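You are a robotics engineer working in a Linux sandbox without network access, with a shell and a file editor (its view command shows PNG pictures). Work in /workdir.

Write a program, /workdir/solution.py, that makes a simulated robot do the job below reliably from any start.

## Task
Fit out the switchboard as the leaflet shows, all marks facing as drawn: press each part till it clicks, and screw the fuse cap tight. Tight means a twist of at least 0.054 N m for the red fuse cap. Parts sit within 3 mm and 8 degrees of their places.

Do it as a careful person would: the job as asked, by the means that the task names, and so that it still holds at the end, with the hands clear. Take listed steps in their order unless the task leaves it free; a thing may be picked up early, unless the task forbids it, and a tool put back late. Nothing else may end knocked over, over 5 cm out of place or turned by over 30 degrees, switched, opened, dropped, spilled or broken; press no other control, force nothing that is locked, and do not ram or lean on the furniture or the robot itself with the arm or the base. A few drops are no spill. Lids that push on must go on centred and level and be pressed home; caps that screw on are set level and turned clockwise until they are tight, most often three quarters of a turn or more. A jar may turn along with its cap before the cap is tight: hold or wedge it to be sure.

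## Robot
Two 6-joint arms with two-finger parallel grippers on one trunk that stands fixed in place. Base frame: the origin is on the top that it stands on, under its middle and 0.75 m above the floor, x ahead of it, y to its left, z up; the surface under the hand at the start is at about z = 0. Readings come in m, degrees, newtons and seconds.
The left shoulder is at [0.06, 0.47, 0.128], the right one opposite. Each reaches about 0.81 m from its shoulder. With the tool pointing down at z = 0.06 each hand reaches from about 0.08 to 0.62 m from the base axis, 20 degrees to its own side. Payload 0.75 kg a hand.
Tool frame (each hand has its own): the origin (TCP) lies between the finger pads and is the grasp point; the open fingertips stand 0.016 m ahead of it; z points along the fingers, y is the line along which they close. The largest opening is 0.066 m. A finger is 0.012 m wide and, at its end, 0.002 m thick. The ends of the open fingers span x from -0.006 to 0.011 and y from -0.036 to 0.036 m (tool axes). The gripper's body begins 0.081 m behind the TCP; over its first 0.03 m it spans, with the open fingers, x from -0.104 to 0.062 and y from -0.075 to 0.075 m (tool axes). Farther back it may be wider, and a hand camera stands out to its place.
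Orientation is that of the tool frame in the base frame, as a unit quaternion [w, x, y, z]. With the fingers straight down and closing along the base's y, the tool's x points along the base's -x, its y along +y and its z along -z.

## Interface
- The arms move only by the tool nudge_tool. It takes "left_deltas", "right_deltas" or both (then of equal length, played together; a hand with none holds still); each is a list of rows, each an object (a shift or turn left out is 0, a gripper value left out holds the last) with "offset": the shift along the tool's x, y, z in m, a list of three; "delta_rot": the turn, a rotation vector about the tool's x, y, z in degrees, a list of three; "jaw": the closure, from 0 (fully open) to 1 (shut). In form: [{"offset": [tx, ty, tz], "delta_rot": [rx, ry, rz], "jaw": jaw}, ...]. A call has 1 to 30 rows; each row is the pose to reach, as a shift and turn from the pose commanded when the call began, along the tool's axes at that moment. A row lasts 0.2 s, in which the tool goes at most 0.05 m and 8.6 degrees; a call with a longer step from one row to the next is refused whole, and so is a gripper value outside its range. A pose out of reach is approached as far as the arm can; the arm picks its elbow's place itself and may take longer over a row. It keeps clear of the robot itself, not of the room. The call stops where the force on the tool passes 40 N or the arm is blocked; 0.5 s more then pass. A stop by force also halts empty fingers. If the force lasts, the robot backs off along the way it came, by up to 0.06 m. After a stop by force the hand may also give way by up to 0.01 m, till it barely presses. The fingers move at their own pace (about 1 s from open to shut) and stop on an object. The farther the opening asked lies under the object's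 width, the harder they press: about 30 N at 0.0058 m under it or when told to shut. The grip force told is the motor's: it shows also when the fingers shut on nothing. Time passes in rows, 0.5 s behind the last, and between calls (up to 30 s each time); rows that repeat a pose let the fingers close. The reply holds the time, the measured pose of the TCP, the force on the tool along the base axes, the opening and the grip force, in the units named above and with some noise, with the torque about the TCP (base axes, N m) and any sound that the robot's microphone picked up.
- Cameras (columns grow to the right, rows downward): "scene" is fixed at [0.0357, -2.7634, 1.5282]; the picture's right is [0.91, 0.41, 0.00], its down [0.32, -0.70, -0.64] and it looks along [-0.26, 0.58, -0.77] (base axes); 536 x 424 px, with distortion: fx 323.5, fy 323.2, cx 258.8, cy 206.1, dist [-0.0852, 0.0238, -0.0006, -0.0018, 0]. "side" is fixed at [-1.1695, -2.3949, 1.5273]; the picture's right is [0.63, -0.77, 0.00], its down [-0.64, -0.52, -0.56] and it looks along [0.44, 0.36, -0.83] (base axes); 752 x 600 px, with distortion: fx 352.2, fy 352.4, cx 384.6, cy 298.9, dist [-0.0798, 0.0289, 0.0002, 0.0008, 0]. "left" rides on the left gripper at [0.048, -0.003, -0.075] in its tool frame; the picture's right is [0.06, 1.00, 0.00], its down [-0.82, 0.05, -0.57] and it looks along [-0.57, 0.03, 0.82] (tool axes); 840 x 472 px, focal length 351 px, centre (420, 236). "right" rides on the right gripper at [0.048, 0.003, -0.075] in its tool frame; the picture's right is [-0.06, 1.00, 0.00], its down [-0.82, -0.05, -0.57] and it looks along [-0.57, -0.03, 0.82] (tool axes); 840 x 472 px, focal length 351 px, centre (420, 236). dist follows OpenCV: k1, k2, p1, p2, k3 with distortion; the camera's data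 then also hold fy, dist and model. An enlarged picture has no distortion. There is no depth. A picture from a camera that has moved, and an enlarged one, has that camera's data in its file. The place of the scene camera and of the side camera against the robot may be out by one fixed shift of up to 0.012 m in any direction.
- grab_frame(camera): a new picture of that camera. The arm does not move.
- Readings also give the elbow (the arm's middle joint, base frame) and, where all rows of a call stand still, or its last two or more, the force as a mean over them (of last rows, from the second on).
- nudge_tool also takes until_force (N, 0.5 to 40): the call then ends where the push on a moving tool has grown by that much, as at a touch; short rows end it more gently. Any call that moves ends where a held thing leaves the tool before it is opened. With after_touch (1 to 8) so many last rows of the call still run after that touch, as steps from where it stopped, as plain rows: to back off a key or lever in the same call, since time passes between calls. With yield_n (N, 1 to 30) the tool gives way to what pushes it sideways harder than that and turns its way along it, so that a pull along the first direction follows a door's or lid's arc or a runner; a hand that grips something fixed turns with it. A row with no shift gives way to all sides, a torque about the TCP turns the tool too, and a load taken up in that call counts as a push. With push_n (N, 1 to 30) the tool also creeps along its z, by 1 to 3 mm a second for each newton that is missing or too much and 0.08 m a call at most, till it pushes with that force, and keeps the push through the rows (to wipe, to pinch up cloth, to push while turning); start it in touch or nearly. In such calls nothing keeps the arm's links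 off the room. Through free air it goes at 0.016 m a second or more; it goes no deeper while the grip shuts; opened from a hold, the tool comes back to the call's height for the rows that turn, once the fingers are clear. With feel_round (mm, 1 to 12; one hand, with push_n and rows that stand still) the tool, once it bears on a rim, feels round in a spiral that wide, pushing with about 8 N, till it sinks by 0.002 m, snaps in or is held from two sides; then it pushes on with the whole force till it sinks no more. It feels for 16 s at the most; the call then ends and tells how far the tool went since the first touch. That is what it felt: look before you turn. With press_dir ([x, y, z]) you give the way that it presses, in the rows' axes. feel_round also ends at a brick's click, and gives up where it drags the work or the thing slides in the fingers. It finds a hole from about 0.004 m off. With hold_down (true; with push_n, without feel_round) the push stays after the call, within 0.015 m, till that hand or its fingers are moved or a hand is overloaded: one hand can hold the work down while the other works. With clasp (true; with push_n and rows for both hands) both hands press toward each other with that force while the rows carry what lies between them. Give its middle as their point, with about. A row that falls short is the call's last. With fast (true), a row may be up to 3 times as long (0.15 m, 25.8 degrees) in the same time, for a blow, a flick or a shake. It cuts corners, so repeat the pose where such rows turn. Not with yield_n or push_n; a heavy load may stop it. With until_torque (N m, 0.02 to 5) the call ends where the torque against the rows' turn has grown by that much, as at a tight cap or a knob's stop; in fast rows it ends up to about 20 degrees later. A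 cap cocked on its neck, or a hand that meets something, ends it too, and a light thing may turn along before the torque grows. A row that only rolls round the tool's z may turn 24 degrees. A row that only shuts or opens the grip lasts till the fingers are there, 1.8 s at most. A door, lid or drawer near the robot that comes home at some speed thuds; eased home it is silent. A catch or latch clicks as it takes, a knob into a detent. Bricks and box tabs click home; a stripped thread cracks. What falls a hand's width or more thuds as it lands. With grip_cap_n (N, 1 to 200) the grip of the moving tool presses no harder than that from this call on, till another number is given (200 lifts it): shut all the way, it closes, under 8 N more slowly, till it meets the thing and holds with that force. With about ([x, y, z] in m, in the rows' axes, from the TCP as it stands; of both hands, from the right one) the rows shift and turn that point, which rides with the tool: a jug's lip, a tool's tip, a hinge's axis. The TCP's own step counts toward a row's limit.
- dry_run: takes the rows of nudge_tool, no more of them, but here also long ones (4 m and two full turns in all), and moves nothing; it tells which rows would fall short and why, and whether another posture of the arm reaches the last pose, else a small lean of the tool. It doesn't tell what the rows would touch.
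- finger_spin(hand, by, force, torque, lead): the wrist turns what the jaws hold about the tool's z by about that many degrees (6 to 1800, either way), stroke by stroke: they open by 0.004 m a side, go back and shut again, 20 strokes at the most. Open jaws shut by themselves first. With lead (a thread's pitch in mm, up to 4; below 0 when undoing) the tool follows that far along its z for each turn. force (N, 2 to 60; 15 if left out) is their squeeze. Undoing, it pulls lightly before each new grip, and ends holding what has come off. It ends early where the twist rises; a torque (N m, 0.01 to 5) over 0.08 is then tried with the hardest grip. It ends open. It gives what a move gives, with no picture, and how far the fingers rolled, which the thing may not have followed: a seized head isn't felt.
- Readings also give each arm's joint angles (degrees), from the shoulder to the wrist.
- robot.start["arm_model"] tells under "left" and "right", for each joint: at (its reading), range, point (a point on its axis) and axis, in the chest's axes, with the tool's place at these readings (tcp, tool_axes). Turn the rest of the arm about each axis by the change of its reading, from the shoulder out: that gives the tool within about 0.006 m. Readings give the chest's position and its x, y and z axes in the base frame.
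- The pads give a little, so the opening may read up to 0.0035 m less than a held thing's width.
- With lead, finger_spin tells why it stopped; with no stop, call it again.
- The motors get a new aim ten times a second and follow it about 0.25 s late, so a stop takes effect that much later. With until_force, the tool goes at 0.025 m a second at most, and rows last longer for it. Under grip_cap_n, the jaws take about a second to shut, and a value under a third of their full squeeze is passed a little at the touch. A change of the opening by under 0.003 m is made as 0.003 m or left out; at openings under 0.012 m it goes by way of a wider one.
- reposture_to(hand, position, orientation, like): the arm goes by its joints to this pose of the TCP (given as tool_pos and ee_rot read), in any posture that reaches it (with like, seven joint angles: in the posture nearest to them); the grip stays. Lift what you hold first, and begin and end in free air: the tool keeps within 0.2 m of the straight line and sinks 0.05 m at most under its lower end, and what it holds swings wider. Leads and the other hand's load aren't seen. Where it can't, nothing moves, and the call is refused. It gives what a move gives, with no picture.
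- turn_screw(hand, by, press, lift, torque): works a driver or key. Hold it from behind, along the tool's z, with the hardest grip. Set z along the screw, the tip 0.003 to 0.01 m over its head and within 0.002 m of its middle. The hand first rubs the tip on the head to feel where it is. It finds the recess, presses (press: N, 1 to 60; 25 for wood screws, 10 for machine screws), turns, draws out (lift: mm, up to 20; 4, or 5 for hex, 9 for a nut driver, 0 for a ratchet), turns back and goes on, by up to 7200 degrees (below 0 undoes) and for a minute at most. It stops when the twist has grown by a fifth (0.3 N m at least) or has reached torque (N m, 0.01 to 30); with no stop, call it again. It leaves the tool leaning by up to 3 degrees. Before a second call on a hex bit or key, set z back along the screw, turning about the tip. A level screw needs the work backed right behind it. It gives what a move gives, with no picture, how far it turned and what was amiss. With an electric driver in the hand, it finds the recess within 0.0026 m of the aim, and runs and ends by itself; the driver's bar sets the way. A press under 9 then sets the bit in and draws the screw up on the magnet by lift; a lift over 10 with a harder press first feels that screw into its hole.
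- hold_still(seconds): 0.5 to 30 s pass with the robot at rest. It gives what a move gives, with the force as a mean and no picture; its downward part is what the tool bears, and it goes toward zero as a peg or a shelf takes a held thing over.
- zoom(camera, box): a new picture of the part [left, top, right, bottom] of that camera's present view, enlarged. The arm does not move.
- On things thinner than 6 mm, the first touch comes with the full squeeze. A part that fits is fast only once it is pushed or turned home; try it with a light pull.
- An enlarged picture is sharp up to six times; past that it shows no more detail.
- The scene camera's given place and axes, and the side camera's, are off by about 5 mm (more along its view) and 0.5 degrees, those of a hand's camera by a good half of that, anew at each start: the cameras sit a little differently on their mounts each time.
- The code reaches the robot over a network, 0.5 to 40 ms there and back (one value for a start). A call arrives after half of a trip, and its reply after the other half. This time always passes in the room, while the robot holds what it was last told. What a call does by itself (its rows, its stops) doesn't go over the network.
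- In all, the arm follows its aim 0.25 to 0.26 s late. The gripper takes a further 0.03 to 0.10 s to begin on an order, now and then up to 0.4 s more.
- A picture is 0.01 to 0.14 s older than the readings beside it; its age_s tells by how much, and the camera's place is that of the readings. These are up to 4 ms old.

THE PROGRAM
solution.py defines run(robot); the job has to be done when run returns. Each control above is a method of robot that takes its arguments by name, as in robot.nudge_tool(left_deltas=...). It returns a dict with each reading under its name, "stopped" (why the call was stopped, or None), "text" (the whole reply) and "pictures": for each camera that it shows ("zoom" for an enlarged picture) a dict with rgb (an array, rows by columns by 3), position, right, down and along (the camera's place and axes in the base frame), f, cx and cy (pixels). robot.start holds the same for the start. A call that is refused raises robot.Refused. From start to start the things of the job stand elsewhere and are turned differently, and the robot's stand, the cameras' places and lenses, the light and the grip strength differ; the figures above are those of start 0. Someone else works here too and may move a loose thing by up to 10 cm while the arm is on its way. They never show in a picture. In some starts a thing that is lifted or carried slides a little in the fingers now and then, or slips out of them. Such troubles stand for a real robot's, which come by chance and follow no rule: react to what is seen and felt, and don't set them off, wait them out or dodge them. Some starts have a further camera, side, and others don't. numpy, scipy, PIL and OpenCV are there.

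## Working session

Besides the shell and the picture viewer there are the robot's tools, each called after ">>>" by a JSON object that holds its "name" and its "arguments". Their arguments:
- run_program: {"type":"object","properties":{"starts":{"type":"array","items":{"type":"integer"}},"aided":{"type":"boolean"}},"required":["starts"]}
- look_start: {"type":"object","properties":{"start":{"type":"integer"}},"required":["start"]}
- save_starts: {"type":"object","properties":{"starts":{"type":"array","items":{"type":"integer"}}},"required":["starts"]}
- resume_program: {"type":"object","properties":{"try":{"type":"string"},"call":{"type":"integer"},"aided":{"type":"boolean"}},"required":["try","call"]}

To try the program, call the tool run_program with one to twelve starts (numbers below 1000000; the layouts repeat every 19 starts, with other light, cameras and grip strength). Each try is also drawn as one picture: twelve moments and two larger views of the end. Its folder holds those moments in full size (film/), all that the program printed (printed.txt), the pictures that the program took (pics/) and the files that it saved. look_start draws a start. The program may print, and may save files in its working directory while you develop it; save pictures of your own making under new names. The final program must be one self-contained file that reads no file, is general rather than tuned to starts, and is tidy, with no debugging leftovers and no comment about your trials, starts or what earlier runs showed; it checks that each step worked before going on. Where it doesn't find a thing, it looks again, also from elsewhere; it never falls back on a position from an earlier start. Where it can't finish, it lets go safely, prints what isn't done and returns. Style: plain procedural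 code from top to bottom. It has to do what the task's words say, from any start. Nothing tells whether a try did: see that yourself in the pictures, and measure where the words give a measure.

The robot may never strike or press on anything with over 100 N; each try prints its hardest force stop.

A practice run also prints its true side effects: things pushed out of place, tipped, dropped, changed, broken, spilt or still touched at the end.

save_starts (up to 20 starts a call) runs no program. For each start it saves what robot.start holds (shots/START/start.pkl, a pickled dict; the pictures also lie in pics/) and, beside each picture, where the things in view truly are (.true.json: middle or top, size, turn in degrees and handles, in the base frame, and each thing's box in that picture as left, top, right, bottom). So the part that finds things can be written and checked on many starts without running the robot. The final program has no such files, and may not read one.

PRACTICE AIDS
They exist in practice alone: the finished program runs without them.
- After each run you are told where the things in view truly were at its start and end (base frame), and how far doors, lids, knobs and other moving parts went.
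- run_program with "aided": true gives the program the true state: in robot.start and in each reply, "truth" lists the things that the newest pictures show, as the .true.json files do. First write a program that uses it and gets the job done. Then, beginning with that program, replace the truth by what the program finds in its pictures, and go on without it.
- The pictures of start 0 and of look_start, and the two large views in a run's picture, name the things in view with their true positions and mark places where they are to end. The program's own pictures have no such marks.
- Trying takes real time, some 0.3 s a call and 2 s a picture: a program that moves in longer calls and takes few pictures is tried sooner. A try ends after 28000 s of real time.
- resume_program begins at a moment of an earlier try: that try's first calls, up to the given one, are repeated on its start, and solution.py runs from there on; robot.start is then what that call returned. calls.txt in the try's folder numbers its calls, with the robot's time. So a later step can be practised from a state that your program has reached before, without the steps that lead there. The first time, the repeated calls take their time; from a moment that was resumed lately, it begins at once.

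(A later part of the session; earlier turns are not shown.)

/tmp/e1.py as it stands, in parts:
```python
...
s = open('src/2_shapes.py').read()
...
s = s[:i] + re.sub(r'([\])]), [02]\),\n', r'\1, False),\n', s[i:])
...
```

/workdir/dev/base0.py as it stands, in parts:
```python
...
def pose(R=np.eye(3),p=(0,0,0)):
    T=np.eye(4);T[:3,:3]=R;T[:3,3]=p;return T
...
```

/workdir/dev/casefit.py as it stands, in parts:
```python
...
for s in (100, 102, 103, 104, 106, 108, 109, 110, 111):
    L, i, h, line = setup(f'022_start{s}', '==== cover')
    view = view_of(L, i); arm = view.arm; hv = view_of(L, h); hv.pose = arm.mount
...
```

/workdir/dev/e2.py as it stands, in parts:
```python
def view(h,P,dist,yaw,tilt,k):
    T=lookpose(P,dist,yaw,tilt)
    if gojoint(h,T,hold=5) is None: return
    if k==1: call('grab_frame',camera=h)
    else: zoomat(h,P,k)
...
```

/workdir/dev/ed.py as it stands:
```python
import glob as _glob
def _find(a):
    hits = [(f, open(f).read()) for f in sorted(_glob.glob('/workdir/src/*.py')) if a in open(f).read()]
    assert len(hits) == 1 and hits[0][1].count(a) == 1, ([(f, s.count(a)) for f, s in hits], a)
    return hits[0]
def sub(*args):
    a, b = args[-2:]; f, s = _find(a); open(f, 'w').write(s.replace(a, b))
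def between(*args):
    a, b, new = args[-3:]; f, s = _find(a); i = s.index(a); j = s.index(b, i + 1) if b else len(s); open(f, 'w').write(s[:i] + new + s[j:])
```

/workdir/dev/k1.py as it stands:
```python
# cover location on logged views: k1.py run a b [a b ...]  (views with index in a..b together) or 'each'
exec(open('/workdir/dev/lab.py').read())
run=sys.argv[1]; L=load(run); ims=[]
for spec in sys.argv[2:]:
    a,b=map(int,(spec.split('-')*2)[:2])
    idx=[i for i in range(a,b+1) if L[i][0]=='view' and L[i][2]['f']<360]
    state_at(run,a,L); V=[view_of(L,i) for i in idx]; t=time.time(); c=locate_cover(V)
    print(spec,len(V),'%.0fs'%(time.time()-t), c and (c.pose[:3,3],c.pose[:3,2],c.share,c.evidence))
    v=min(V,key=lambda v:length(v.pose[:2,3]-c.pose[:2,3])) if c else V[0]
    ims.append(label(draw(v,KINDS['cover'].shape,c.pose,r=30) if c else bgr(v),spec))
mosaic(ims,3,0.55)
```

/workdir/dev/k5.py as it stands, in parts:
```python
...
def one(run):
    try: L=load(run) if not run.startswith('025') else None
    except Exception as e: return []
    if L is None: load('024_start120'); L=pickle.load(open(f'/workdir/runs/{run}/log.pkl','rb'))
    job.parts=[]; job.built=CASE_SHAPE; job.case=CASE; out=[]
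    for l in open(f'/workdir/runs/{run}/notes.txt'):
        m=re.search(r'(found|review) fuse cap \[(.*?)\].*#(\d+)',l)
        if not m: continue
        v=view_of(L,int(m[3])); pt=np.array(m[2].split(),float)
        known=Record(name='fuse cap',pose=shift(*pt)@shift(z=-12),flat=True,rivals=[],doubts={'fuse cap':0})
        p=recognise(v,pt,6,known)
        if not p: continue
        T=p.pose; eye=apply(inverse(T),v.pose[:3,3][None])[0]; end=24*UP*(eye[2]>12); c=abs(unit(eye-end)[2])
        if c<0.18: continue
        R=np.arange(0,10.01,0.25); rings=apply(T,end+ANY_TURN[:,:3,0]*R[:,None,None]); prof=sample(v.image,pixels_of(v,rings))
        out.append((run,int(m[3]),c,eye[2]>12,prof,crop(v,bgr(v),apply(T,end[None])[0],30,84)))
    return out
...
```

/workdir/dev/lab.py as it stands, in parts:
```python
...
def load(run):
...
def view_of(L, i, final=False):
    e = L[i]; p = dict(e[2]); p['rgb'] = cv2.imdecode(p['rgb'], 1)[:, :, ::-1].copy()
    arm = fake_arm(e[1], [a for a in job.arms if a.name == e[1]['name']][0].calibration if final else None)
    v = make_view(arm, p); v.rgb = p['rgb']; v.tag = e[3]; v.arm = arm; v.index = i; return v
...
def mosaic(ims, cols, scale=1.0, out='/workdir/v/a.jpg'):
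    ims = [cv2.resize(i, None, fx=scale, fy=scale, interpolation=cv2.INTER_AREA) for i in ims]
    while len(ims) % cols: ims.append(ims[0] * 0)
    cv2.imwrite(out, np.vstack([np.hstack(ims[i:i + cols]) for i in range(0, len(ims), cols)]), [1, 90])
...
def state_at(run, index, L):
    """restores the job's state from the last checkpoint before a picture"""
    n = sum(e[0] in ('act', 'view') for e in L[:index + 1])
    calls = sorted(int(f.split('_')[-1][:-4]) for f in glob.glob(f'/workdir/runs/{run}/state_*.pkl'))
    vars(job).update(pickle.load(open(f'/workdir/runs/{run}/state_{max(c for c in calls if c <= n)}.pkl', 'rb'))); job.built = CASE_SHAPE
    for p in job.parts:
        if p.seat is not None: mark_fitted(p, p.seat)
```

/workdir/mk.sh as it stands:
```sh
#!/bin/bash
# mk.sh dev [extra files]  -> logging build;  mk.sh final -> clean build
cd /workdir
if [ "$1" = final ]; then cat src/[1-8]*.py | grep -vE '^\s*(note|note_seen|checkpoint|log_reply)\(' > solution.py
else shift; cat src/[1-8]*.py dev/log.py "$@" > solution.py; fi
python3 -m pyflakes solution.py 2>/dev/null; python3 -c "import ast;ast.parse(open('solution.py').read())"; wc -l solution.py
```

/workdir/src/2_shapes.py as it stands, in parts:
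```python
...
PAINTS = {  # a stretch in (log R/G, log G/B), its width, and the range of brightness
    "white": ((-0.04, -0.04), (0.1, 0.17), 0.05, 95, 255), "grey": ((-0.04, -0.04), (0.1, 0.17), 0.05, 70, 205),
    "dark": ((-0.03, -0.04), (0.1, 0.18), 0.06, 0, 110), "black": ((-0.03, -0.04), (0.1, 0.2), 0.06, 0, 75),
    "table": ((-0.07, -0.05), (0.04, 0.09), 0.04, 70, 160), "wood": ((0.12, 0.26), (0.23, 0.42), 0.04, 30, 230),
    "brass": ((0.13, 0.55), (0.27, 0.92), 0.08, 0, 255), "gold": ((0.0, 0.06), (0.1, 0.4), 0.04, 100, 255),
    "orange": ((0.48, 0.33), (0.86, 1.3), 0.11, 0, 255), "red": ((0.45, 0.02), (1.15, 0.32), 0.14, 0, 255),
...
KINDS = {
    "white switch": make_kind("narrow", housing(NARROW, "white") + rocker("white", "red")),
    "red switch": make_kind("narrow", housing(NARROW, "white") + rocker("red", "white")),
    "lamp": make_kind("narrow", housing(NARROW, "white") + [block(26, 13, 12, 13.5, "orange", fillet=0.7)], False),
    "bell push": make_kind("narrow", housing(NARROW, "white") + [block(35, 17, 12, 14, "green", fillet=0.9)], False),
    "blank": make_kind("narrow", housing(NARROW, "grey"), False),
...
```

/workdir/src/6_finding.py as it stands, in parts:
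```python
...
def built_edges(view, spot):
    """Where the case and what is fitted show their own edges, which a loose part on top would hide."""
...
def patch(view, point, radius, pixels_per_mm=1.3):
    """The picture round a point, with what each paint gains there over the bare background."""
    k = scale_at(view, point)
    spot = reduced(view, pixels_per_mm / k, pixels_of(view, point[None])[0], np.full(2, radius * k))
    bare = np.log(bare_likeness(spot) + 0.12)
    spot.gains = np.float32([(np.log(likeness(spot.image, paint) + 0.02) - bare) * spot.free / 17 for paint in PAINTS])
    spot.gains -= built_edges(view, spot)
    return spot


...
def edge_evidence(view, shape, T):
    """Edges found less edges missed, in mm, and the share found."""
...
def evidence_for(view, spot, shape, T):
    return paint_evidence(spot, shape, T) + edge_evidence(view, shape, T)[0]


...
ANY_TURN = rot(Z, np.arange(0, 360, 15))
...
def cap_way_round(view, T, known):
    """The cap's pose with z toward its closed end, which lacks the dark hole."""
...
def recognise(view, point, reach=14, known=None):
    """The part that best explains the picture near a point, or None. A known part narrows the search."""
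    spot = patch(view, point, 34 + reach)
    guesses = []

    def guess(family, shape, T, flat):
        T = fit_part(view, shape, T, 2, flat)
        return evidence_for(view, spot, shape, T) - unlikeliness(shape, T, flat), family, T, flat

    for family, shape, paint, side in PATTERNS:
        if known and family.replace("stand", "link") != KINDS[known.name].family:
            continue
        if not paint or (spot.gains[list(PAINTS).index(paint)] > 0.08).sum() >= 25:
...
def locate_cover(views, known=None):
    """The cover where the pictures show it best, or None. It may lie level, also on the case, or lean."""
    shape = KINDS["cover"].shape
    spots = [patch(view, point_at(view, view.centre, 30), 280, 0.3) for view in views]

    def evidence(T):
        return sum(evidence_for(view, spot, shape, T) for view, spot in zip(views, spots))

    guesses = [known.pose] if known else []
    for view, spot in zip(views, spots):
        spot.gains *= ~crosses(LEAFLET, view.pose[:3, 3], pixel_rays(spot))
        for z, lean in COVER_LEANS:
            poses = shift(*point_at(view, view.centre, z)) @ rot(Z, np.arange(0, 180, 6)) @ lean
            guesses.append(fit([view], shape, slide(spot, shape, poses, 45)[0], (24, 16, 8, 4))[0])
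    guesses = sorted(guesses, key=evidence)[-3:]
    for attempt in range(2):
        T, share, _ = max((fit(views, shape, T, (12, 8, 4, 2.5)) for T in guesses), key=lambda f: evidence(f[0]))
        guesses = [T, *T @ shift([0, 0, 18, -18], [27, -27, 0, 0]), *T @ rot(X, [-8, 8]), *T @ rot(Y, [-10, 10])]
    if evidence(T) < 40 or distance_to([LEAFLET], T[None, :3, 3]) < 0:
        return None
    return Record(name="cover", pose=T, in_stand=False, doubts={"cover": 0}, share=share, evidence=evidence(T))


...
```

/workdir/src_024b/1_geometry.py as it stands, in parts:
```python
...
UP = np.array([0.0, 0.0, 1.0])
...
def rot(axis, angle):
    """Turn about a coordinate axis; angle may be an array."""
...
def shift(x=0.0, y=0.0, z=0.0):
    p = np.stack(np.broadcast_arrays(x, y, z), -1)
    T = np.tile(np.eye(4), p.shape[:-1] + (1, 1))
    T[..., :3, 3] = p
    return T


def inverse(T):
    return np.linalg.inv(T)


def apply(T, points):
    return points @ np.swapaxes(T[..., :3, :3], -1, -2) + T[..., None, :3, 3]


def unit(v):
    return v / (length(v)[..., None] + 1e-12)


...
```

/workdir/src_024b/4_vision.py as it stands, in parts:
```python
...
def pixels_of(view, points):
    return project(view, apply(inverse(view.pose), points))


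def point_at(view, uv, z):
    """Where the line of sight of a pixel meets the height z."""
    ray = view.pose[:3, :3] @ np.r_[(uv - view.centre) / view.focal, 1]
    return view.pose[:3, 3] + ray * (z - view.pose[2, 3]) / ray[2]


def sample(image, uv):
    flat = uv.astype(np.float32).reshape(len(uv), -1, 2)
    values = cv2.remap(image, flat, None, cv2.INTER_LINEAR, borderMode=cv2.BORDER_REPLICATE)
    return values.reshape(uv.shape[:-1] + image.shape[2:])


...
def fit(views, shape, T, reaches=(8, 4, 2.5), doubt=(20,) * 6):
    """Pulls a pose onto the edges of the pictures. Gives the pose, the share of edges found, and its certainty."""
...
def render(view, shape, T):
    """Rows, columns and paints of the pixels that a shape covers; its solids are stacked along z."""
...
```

View /workdir/v/a.jpg

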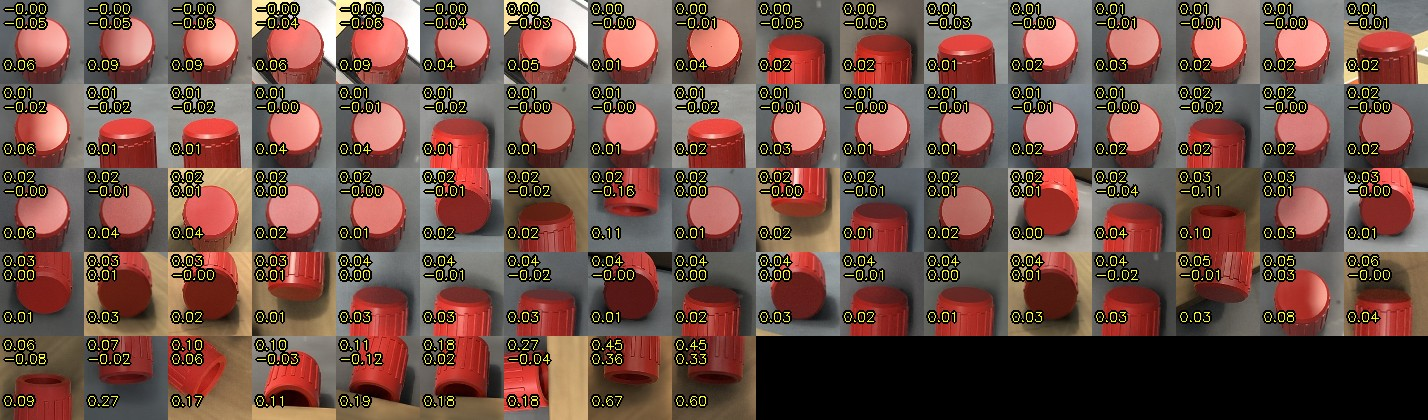

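```bash
cd /workdir && cat > dev/k6.py <<'E'
exec(open('/workdir/dev/lab.py').read())
D=pickle.load(open('/workdir/v/caps.pkl','rb'))
key=lambda d:(lambda r:np.median(r[26:34].max(0)-r[12:26].min(0)))(np.log(d[4][...,0]+5))
D.sort(key=key); is_open=np.zeros(len(D),bool); is_open[[41,48]]=1; is_open[68:]=1
def stats(prof):
    m=np.log(prof.mean(-1)+5); r=np.log(prof[...,0]+5); out={}
    for n,p in(('mean',m),('red',r)):
        out[n+' old']=np.median(abs(p[32]-p[18]))
        out[n+' 30-18']=np.median(abs(p[30]-p[18]))
        for a,b in((16,28),(16,30),(12,28),(12,26),(8,28)):
            for q in (50,70):
                out[f'{n} step {a}-{b} q{q}']=np.percentile(abs(p[a+2:b+3]-p[a-2:b-1]).max(0),q)
                out[f'{n} bend {a}-{b} q{q}']=np.percentile(abs(p[a+4:b+3]-2*p[a:b-1]+p[a-4:b-5]).max(0),q)
    return out
S=[stats(d[4]) for d in D]; res=[]
for k in S[0]:
    v=np.array([s[k] for s in S]); res.append((v[is_open].min()/v[~is_open].max(),k,np.sort(v[~is_open])[-3:]*100,np.sort(v[is_open])[:4]*100))
for r in sorted(res,key=lambda r:-r[0])[:14]+[r for r in res if 'old' in r[1]]: print('%.2f'%r[0],*r[1:])
E
python3 dev/k6.py
```

```text
1.74 mean step 16-30 q70 [8.88 9.11 9.63] [16.71 19.26 21.32 25.14]
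1.47 mean bend 16-30 q70 [10.06 11.52 14.59] [21.46 21.87 23.1  25.23]
1.41 red step 8-28 q70 [5.98 6.24 6.89] [ 9.73 10.11 11.59 12.51]
1.36 mean step 16-28 q70 [8.46 8.88 9.63] [13.1  14.26 21.32 22.65]
1.35 mean step 12-28 q70 [9.06 9.11 9.71] [13.1  14.26 21.32 22.65]
1.35 mean step 8-28 q70 [9.06 9.11 9.71] [13.1  14.37 21.32 22.65]
1.30 mean step 16-30 q50 [5.49 5.7  7.59] [ 9.89 12.47 12.91 14.25]
1.29 red step 16-28 q70 [5.27 5.39 6.89] [ 8.86 10.11 11.59 11.62]
1.29 red step 12-28 q70 [5.87 5.98 6.89] [ 8.86 10.11 11.59 12.51]
1.19 mean step 8-28 q50 [6.26 6.46 7.57] [ 9.04 13.03 13.78 15.12]
1.12 red step 8-28 q50 [4.21 5.03 6.44] [7.22 8.65 9.15 9.56]
1.12 red step 12-26 q70 [5.87 5.98 6.83] [7.64 8.4  8.93 9.04]
1.11 red step 16-30 q70 [8.49 8.53 8.92] [ 9.87 10.13 12.53 13.57]
1.09 mean step 16-28 q50 [4.91 5.59 6.95] [ 7.56  9.23 12.47 12.91]
0.95 mean old [8.78 9.38 9.46] [ 8.95  9.91 11.31 11.41]
0.64 red old [ 7.38  7.6  10.9 ] [ 7.01  9.47 10.07 11.71]
```

```bash
cd /workdir && python3 - <<'E'
exec(open('dev/ed.py').read())
between('def cap_way_round(view, T, known):','    else:\n        right = not known','''def cap_way_round(view, T, known):
    """The cap's pose with z toward its closed end, which may glare but lacks the hole's sharp edge."""
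    eye = apply(inverse(T), view.pose[:3, 3][None])[0]
    end = 24 * UP * (eye[2] > 12)
    if abs(unit(eye - end)[2]) > 0.18:
        rings = apply(T, end + ANY_TURN[:, :3, 0] * np.arange(3.5, 8.1, 0.25)[:, None, None])
        level = np.log(sample(view.image, pixels_of(view, rings)).mean(-1) + 5)
        closed = np.percentile(abs(level[4:] - level[:-4]).max(0), 70) < 0.13
        right = closed == (eye[2] > 12)
''')
E
cat > dev/k7.py <<'E'
exec(open('/workdir/dev/lab.py').read())
load('024_start120'); L=pickle.load(open('/workdir/runs/025_start120/log.pkl','rb'))
vars(job).update(pickle.load(open('/workdir/runs/024_start120/state_702.pkl','rb')))
if len(sys.argv)>1: PAINTS['gold']=eval(sys.argv[1])
for spec,known in (('75',(30.5,137.6,52)),('98',(16,55,69.6)),('226',(2.8,12.6,67.9)),('229',(2.8,12.6,67.9)),('232',(2.8,12.6,67.9)),('235',None),('147-158',None),('248-257',None),('1',None),('24',None)):
    a,b=map(int,(spec.split('-')*2)[:2]); V=[view_of(L,i) for i in range(a,b+1) if L[i][0]=='view' and L[i][2]['f']<360]
    c=locate_cover(V,known and Record(pose=shift(*known)@rot(X,-20*(spec=='75'))))
    print(spec,len(V),c and (c.pose[:3,3],round(c.share,2),round(c.evidence)))
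E
export OMP_NUM_THREADS=1; sed -i 's/if evidence(T) < 40 or/if evidence(T) < -999 or/' src/6_finding.py; (python3 dev/k7.py > v/o1.txt & python3 dev/k7.py "((-0.01,0.2),(0.1,0.37),0.05,100,255)" > v/o2.txt; wait); sed -i 's/if evidence(T) < -999 or/if evidence(T) < 40 or/' src/6_finding.py; paste v/o1.txt v/o2.txt | sed 's/np.float64//g; s/array//g'
```

```text
75 1 (([ 31.17, 137.12,  51.96]), (0.61), 31)	75 1 (([109.38, 155.01,  35.96]), (0.25), -25)
98 1 (([95.08, 72.51, 53.72]), (0.23), -68)	98 1 (([97.89, 64.96, 43.29]), (0.19), -93)
226 1 (([  2.36, -15.07,  68.06]), (0.49), 40)	226 1 (([ 191.07, -107.68,   48.19]), (0.18), -20)
229 1 (([ 2.14, 11.56, 68.07]), (0.65), 76)	229 1 (([ 2.14, 11.56, 68.07]), (0.65), 29)
232 1 (([ 2.02, 12.16, 68.19]), (0.66), 40)	232 1 (([  2.51, -14.8 ,  68.28]), (0.49), 13)
235 1 (([ -4.15, 108.63,  49.51]), (0.24), -132)	235 1 (([ 60.31, 142.04,  16.52]), (0.3), -164)
147-158 3 None	147-158 3 None
248-257 3 (([-0.93,  3.17, 62.34]), (0.59), -61)	248-257 3 (([-255.48, -279.31,   45.02]), 0.0, -4)
1 1 (([ 60.7 , 284.51,  24.93]), (0.68), 146)	1 1 (([ 60.7 , 284.51,  24.93]), (0.68), 147)
24 1 (([ 54.77, 261.05,  19.63]), (0.66), 153)	24 1 (([ 54.77, 261.05,  19.63]), (0.66), 134)
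```

```bash
cd /workdir && cat > dev/k8.py <<'E'
exec(open('/workdir/dev/lab.py').read())
load('024_start120'); L=pickle.load(open('/workdir/runs/025_start120/log.pkl','rb'))
vars(job).update(pickle.load(open('/workdir/runs/024_start120/state_702.pkl','rb')))
shape=KINDS['cover'].shape; gold=list(PAINTS).index('gold'); ims=[]
for i in [226,232,235]+[i for i in range(147,159) if L[i][0]=='view' and L[i][2]['f']<360]:
    v=view_of(L,i); T=fit([v],shape,shift(2,12,68))[0]; s=patch(v,point_at(v,v.centre,30),280,0.3); b=built_edges(v,s); r,c,_=render(s,shape,T); ok=s.free[r,c]>0
    col=s.image[r,c][ok]; ch=-np.diff(np.log(col+8),axis=1)
    print(i,T[:3,3],'edge %.0f %.2f'%edge_evidence(v,shape,T),'paint %.0f built %.0f'%((s.gains[gold]+b)[r,c].sum(),b[r,c].sum()),np.percentile(ch,[10,50,90],axis=0).T.ravel(),np.median(col,0))
    ims.append(np.vstack([cv2.resize(x,(252,252)) for x in(np.uint8(s.image[:,:,::-1]*s.free[...,None]),np.uint8(np.clip(128+(s.gains[gold]+b)*800,0,255))[...,None].repeat(3,2),np.uint8(np.clip(b*500,0,255))[...,None].repeat(3,2))]))
mosaic(ims,6)
E
python3 dev/k8.py
```

```text
226 [ 1.89 12.05 68.  ] edge 94 0.63 paint 103 built 165 [-0.    0.    0.09  0.06  0.18  0.33] [241.4  240.07 193.25]
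232 [ 2.02 12.11 68.18] edge 96 0.65 paint 107 built 164 [-0.01  0.03  0.1   0.09  0.22  0.33] [234.8  227.88 177.52]
235 [ 1.78 12.74 68.41] edge 157 0.62 paint 60 built 144 [-0.   -0.    0.05 -0.    0.09  0.31] [241.63 242.25 213.73]
154 [ 2.56 11.19 68.57] edge 109 0.73 paint 62 built 74 [-0.    0.01  0.06  0.02  0.18  0.33] [241.49 237.29 183.51]
156 [ 2.69 12.13 68.04] edge 162 0.65 paint 109 built 68 [-0.   -0.    0.08  0.02  0.19  0.32] [241.49 241.74 191.04]
158 [ 2.25 12.5  67.96] edge 178 0.66 paint 133 built 108 [-0.    0.01  0.08  0.    0.27  0.32] [241.58 238.33 174.83]
```

View /workdir/v/a.jpg

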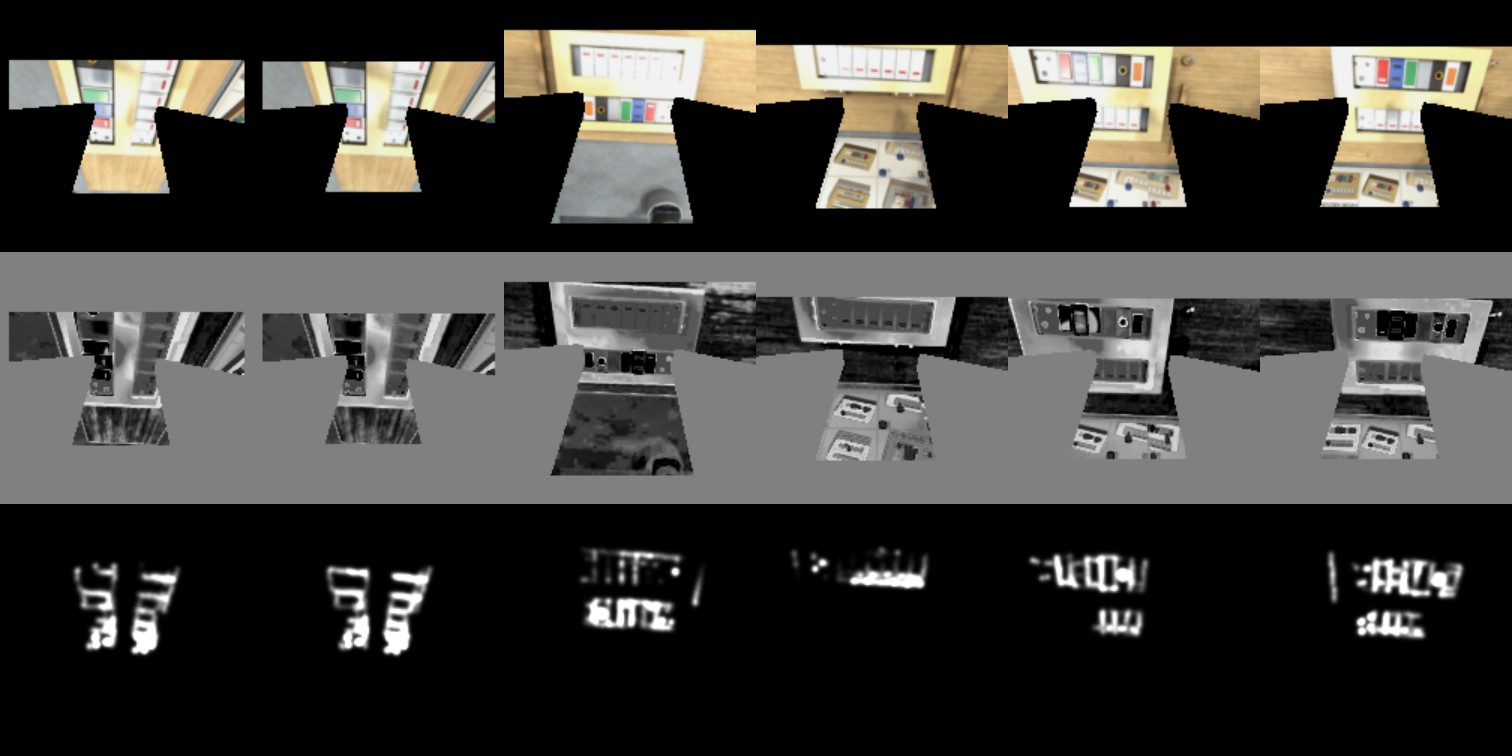

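```bash
cd /workdir && python3 - <<'E'
exec(open('dev/ed.py').read())
sub('''    spot.gains -= built_edges(view, spot)
    return spot
''','''    return spot
''')
sub('''    spot = patch(view, point, 34 + reach)
    guesses = []
''','''    spot, guesses = patch(view, point, 34 + reach), []
    spot.gains -= built_edges(view, spot)
''')
E
cat >> dev/k7.py <<'E'
print('bare case with modules:')
for run in ('024_start120','024_start124','024_start125','024_start131'):
    L=load(run); lines=open(f'/workdir/runs/{run}/notes.txt').read().split('\n')
    k=[n for n,l in enumerate(lines) if '==== cover' in l][0]; idx=[int(l.split('#')[1]) for l in lines[k-22:k+14] if ' case [' in l]+([921,924] if '124' in run else [])
    for i in idx:
        state_at(run,i,L); v=view_of(L,i); s=patch(v,point_at(v,v.centre,30),280,0.3); shape=KINDS['cover'].shape
        print(run,i,[round(evidence_for(v,s,shape,fit([v],shape,shift(z=z))[0])) for z in (48,56,62)])
E
export OMP_NUM_THREADS=1; python3 dev/k7.py | sed 's/np.float64//g; s/array//g'; python3 dev/k1.py 024_start124 918 921 922-928 | sed 's/np.float64//g; s/array//g'
```

```text
75 1 (([ 31.17, 137.12,  51.96]), (0.61), 158)
98 1 (([16.08, 55.1 , 69.94]), (0.56), 155)
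226 1 (([ 1.89, 11.99, 67.99]), (0.64), 197)
229 1 (([ 2.14, 11.56, 68.07]), (0.65), 182)
232 1 (([ 2.02, 12.16, 68.19]), (0.66), 203)
235 1 (([ 1.78, 12.74, 68.41]), (0.62), 218)
147-158 3 (([ 2.51, 12.11, 67.87]), (0.56), 616)
248-257 3 (([-0.93,  3.17, 62.34]), (0.59), 676)
1 1 (([ 60.7 , 284.51,  24.93]), (0.68), 146)
24 1 (([ 54.77, 261.05,  19.63]), (0.66), 153)
bare case with modules:
024_start120 806 [-135, -144, -134]
024_start120 832 [-33, -25, -13]
024_start124 859 [-207, -232, -226]
024_start124 882 [-240, -267, -277]
024_start124 921 [-97, -89, -103]
024_start124 924 [-90, -95, -92]
024_start125 793 [-187, -205, -186]
024_start125 815 [-133, -152, -136]
024_start125 849 [-24, -12, -7]
024_start131 871 [-256, -291, -269]
024_start131 906 [-33, 19, 24]
918 1 1s (([124.98,  71.9 ,  38.03]), ([ 0.44, -0.01,  0.9 ]), (0.5839717003343468), (153.90607546658347))
921 1 1s None
922-928 3 4s (([124.61,  72.32,  39.5 ]), ([ 0.44, -0.  ,  0.9 ]), (0.617753601082309), (321.51724916654405))
```

```bash
cd /workdir && sed -i 's/if evidence(T) < 40 or/if evidence(T) < 60 or/' src/6_finding.py && awk 'length>120 {print FILENAME":"FNR": "length}' src/*.py; ./mk.sh dev && cp -r src src_026
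```

```text
1902 solution.py
```

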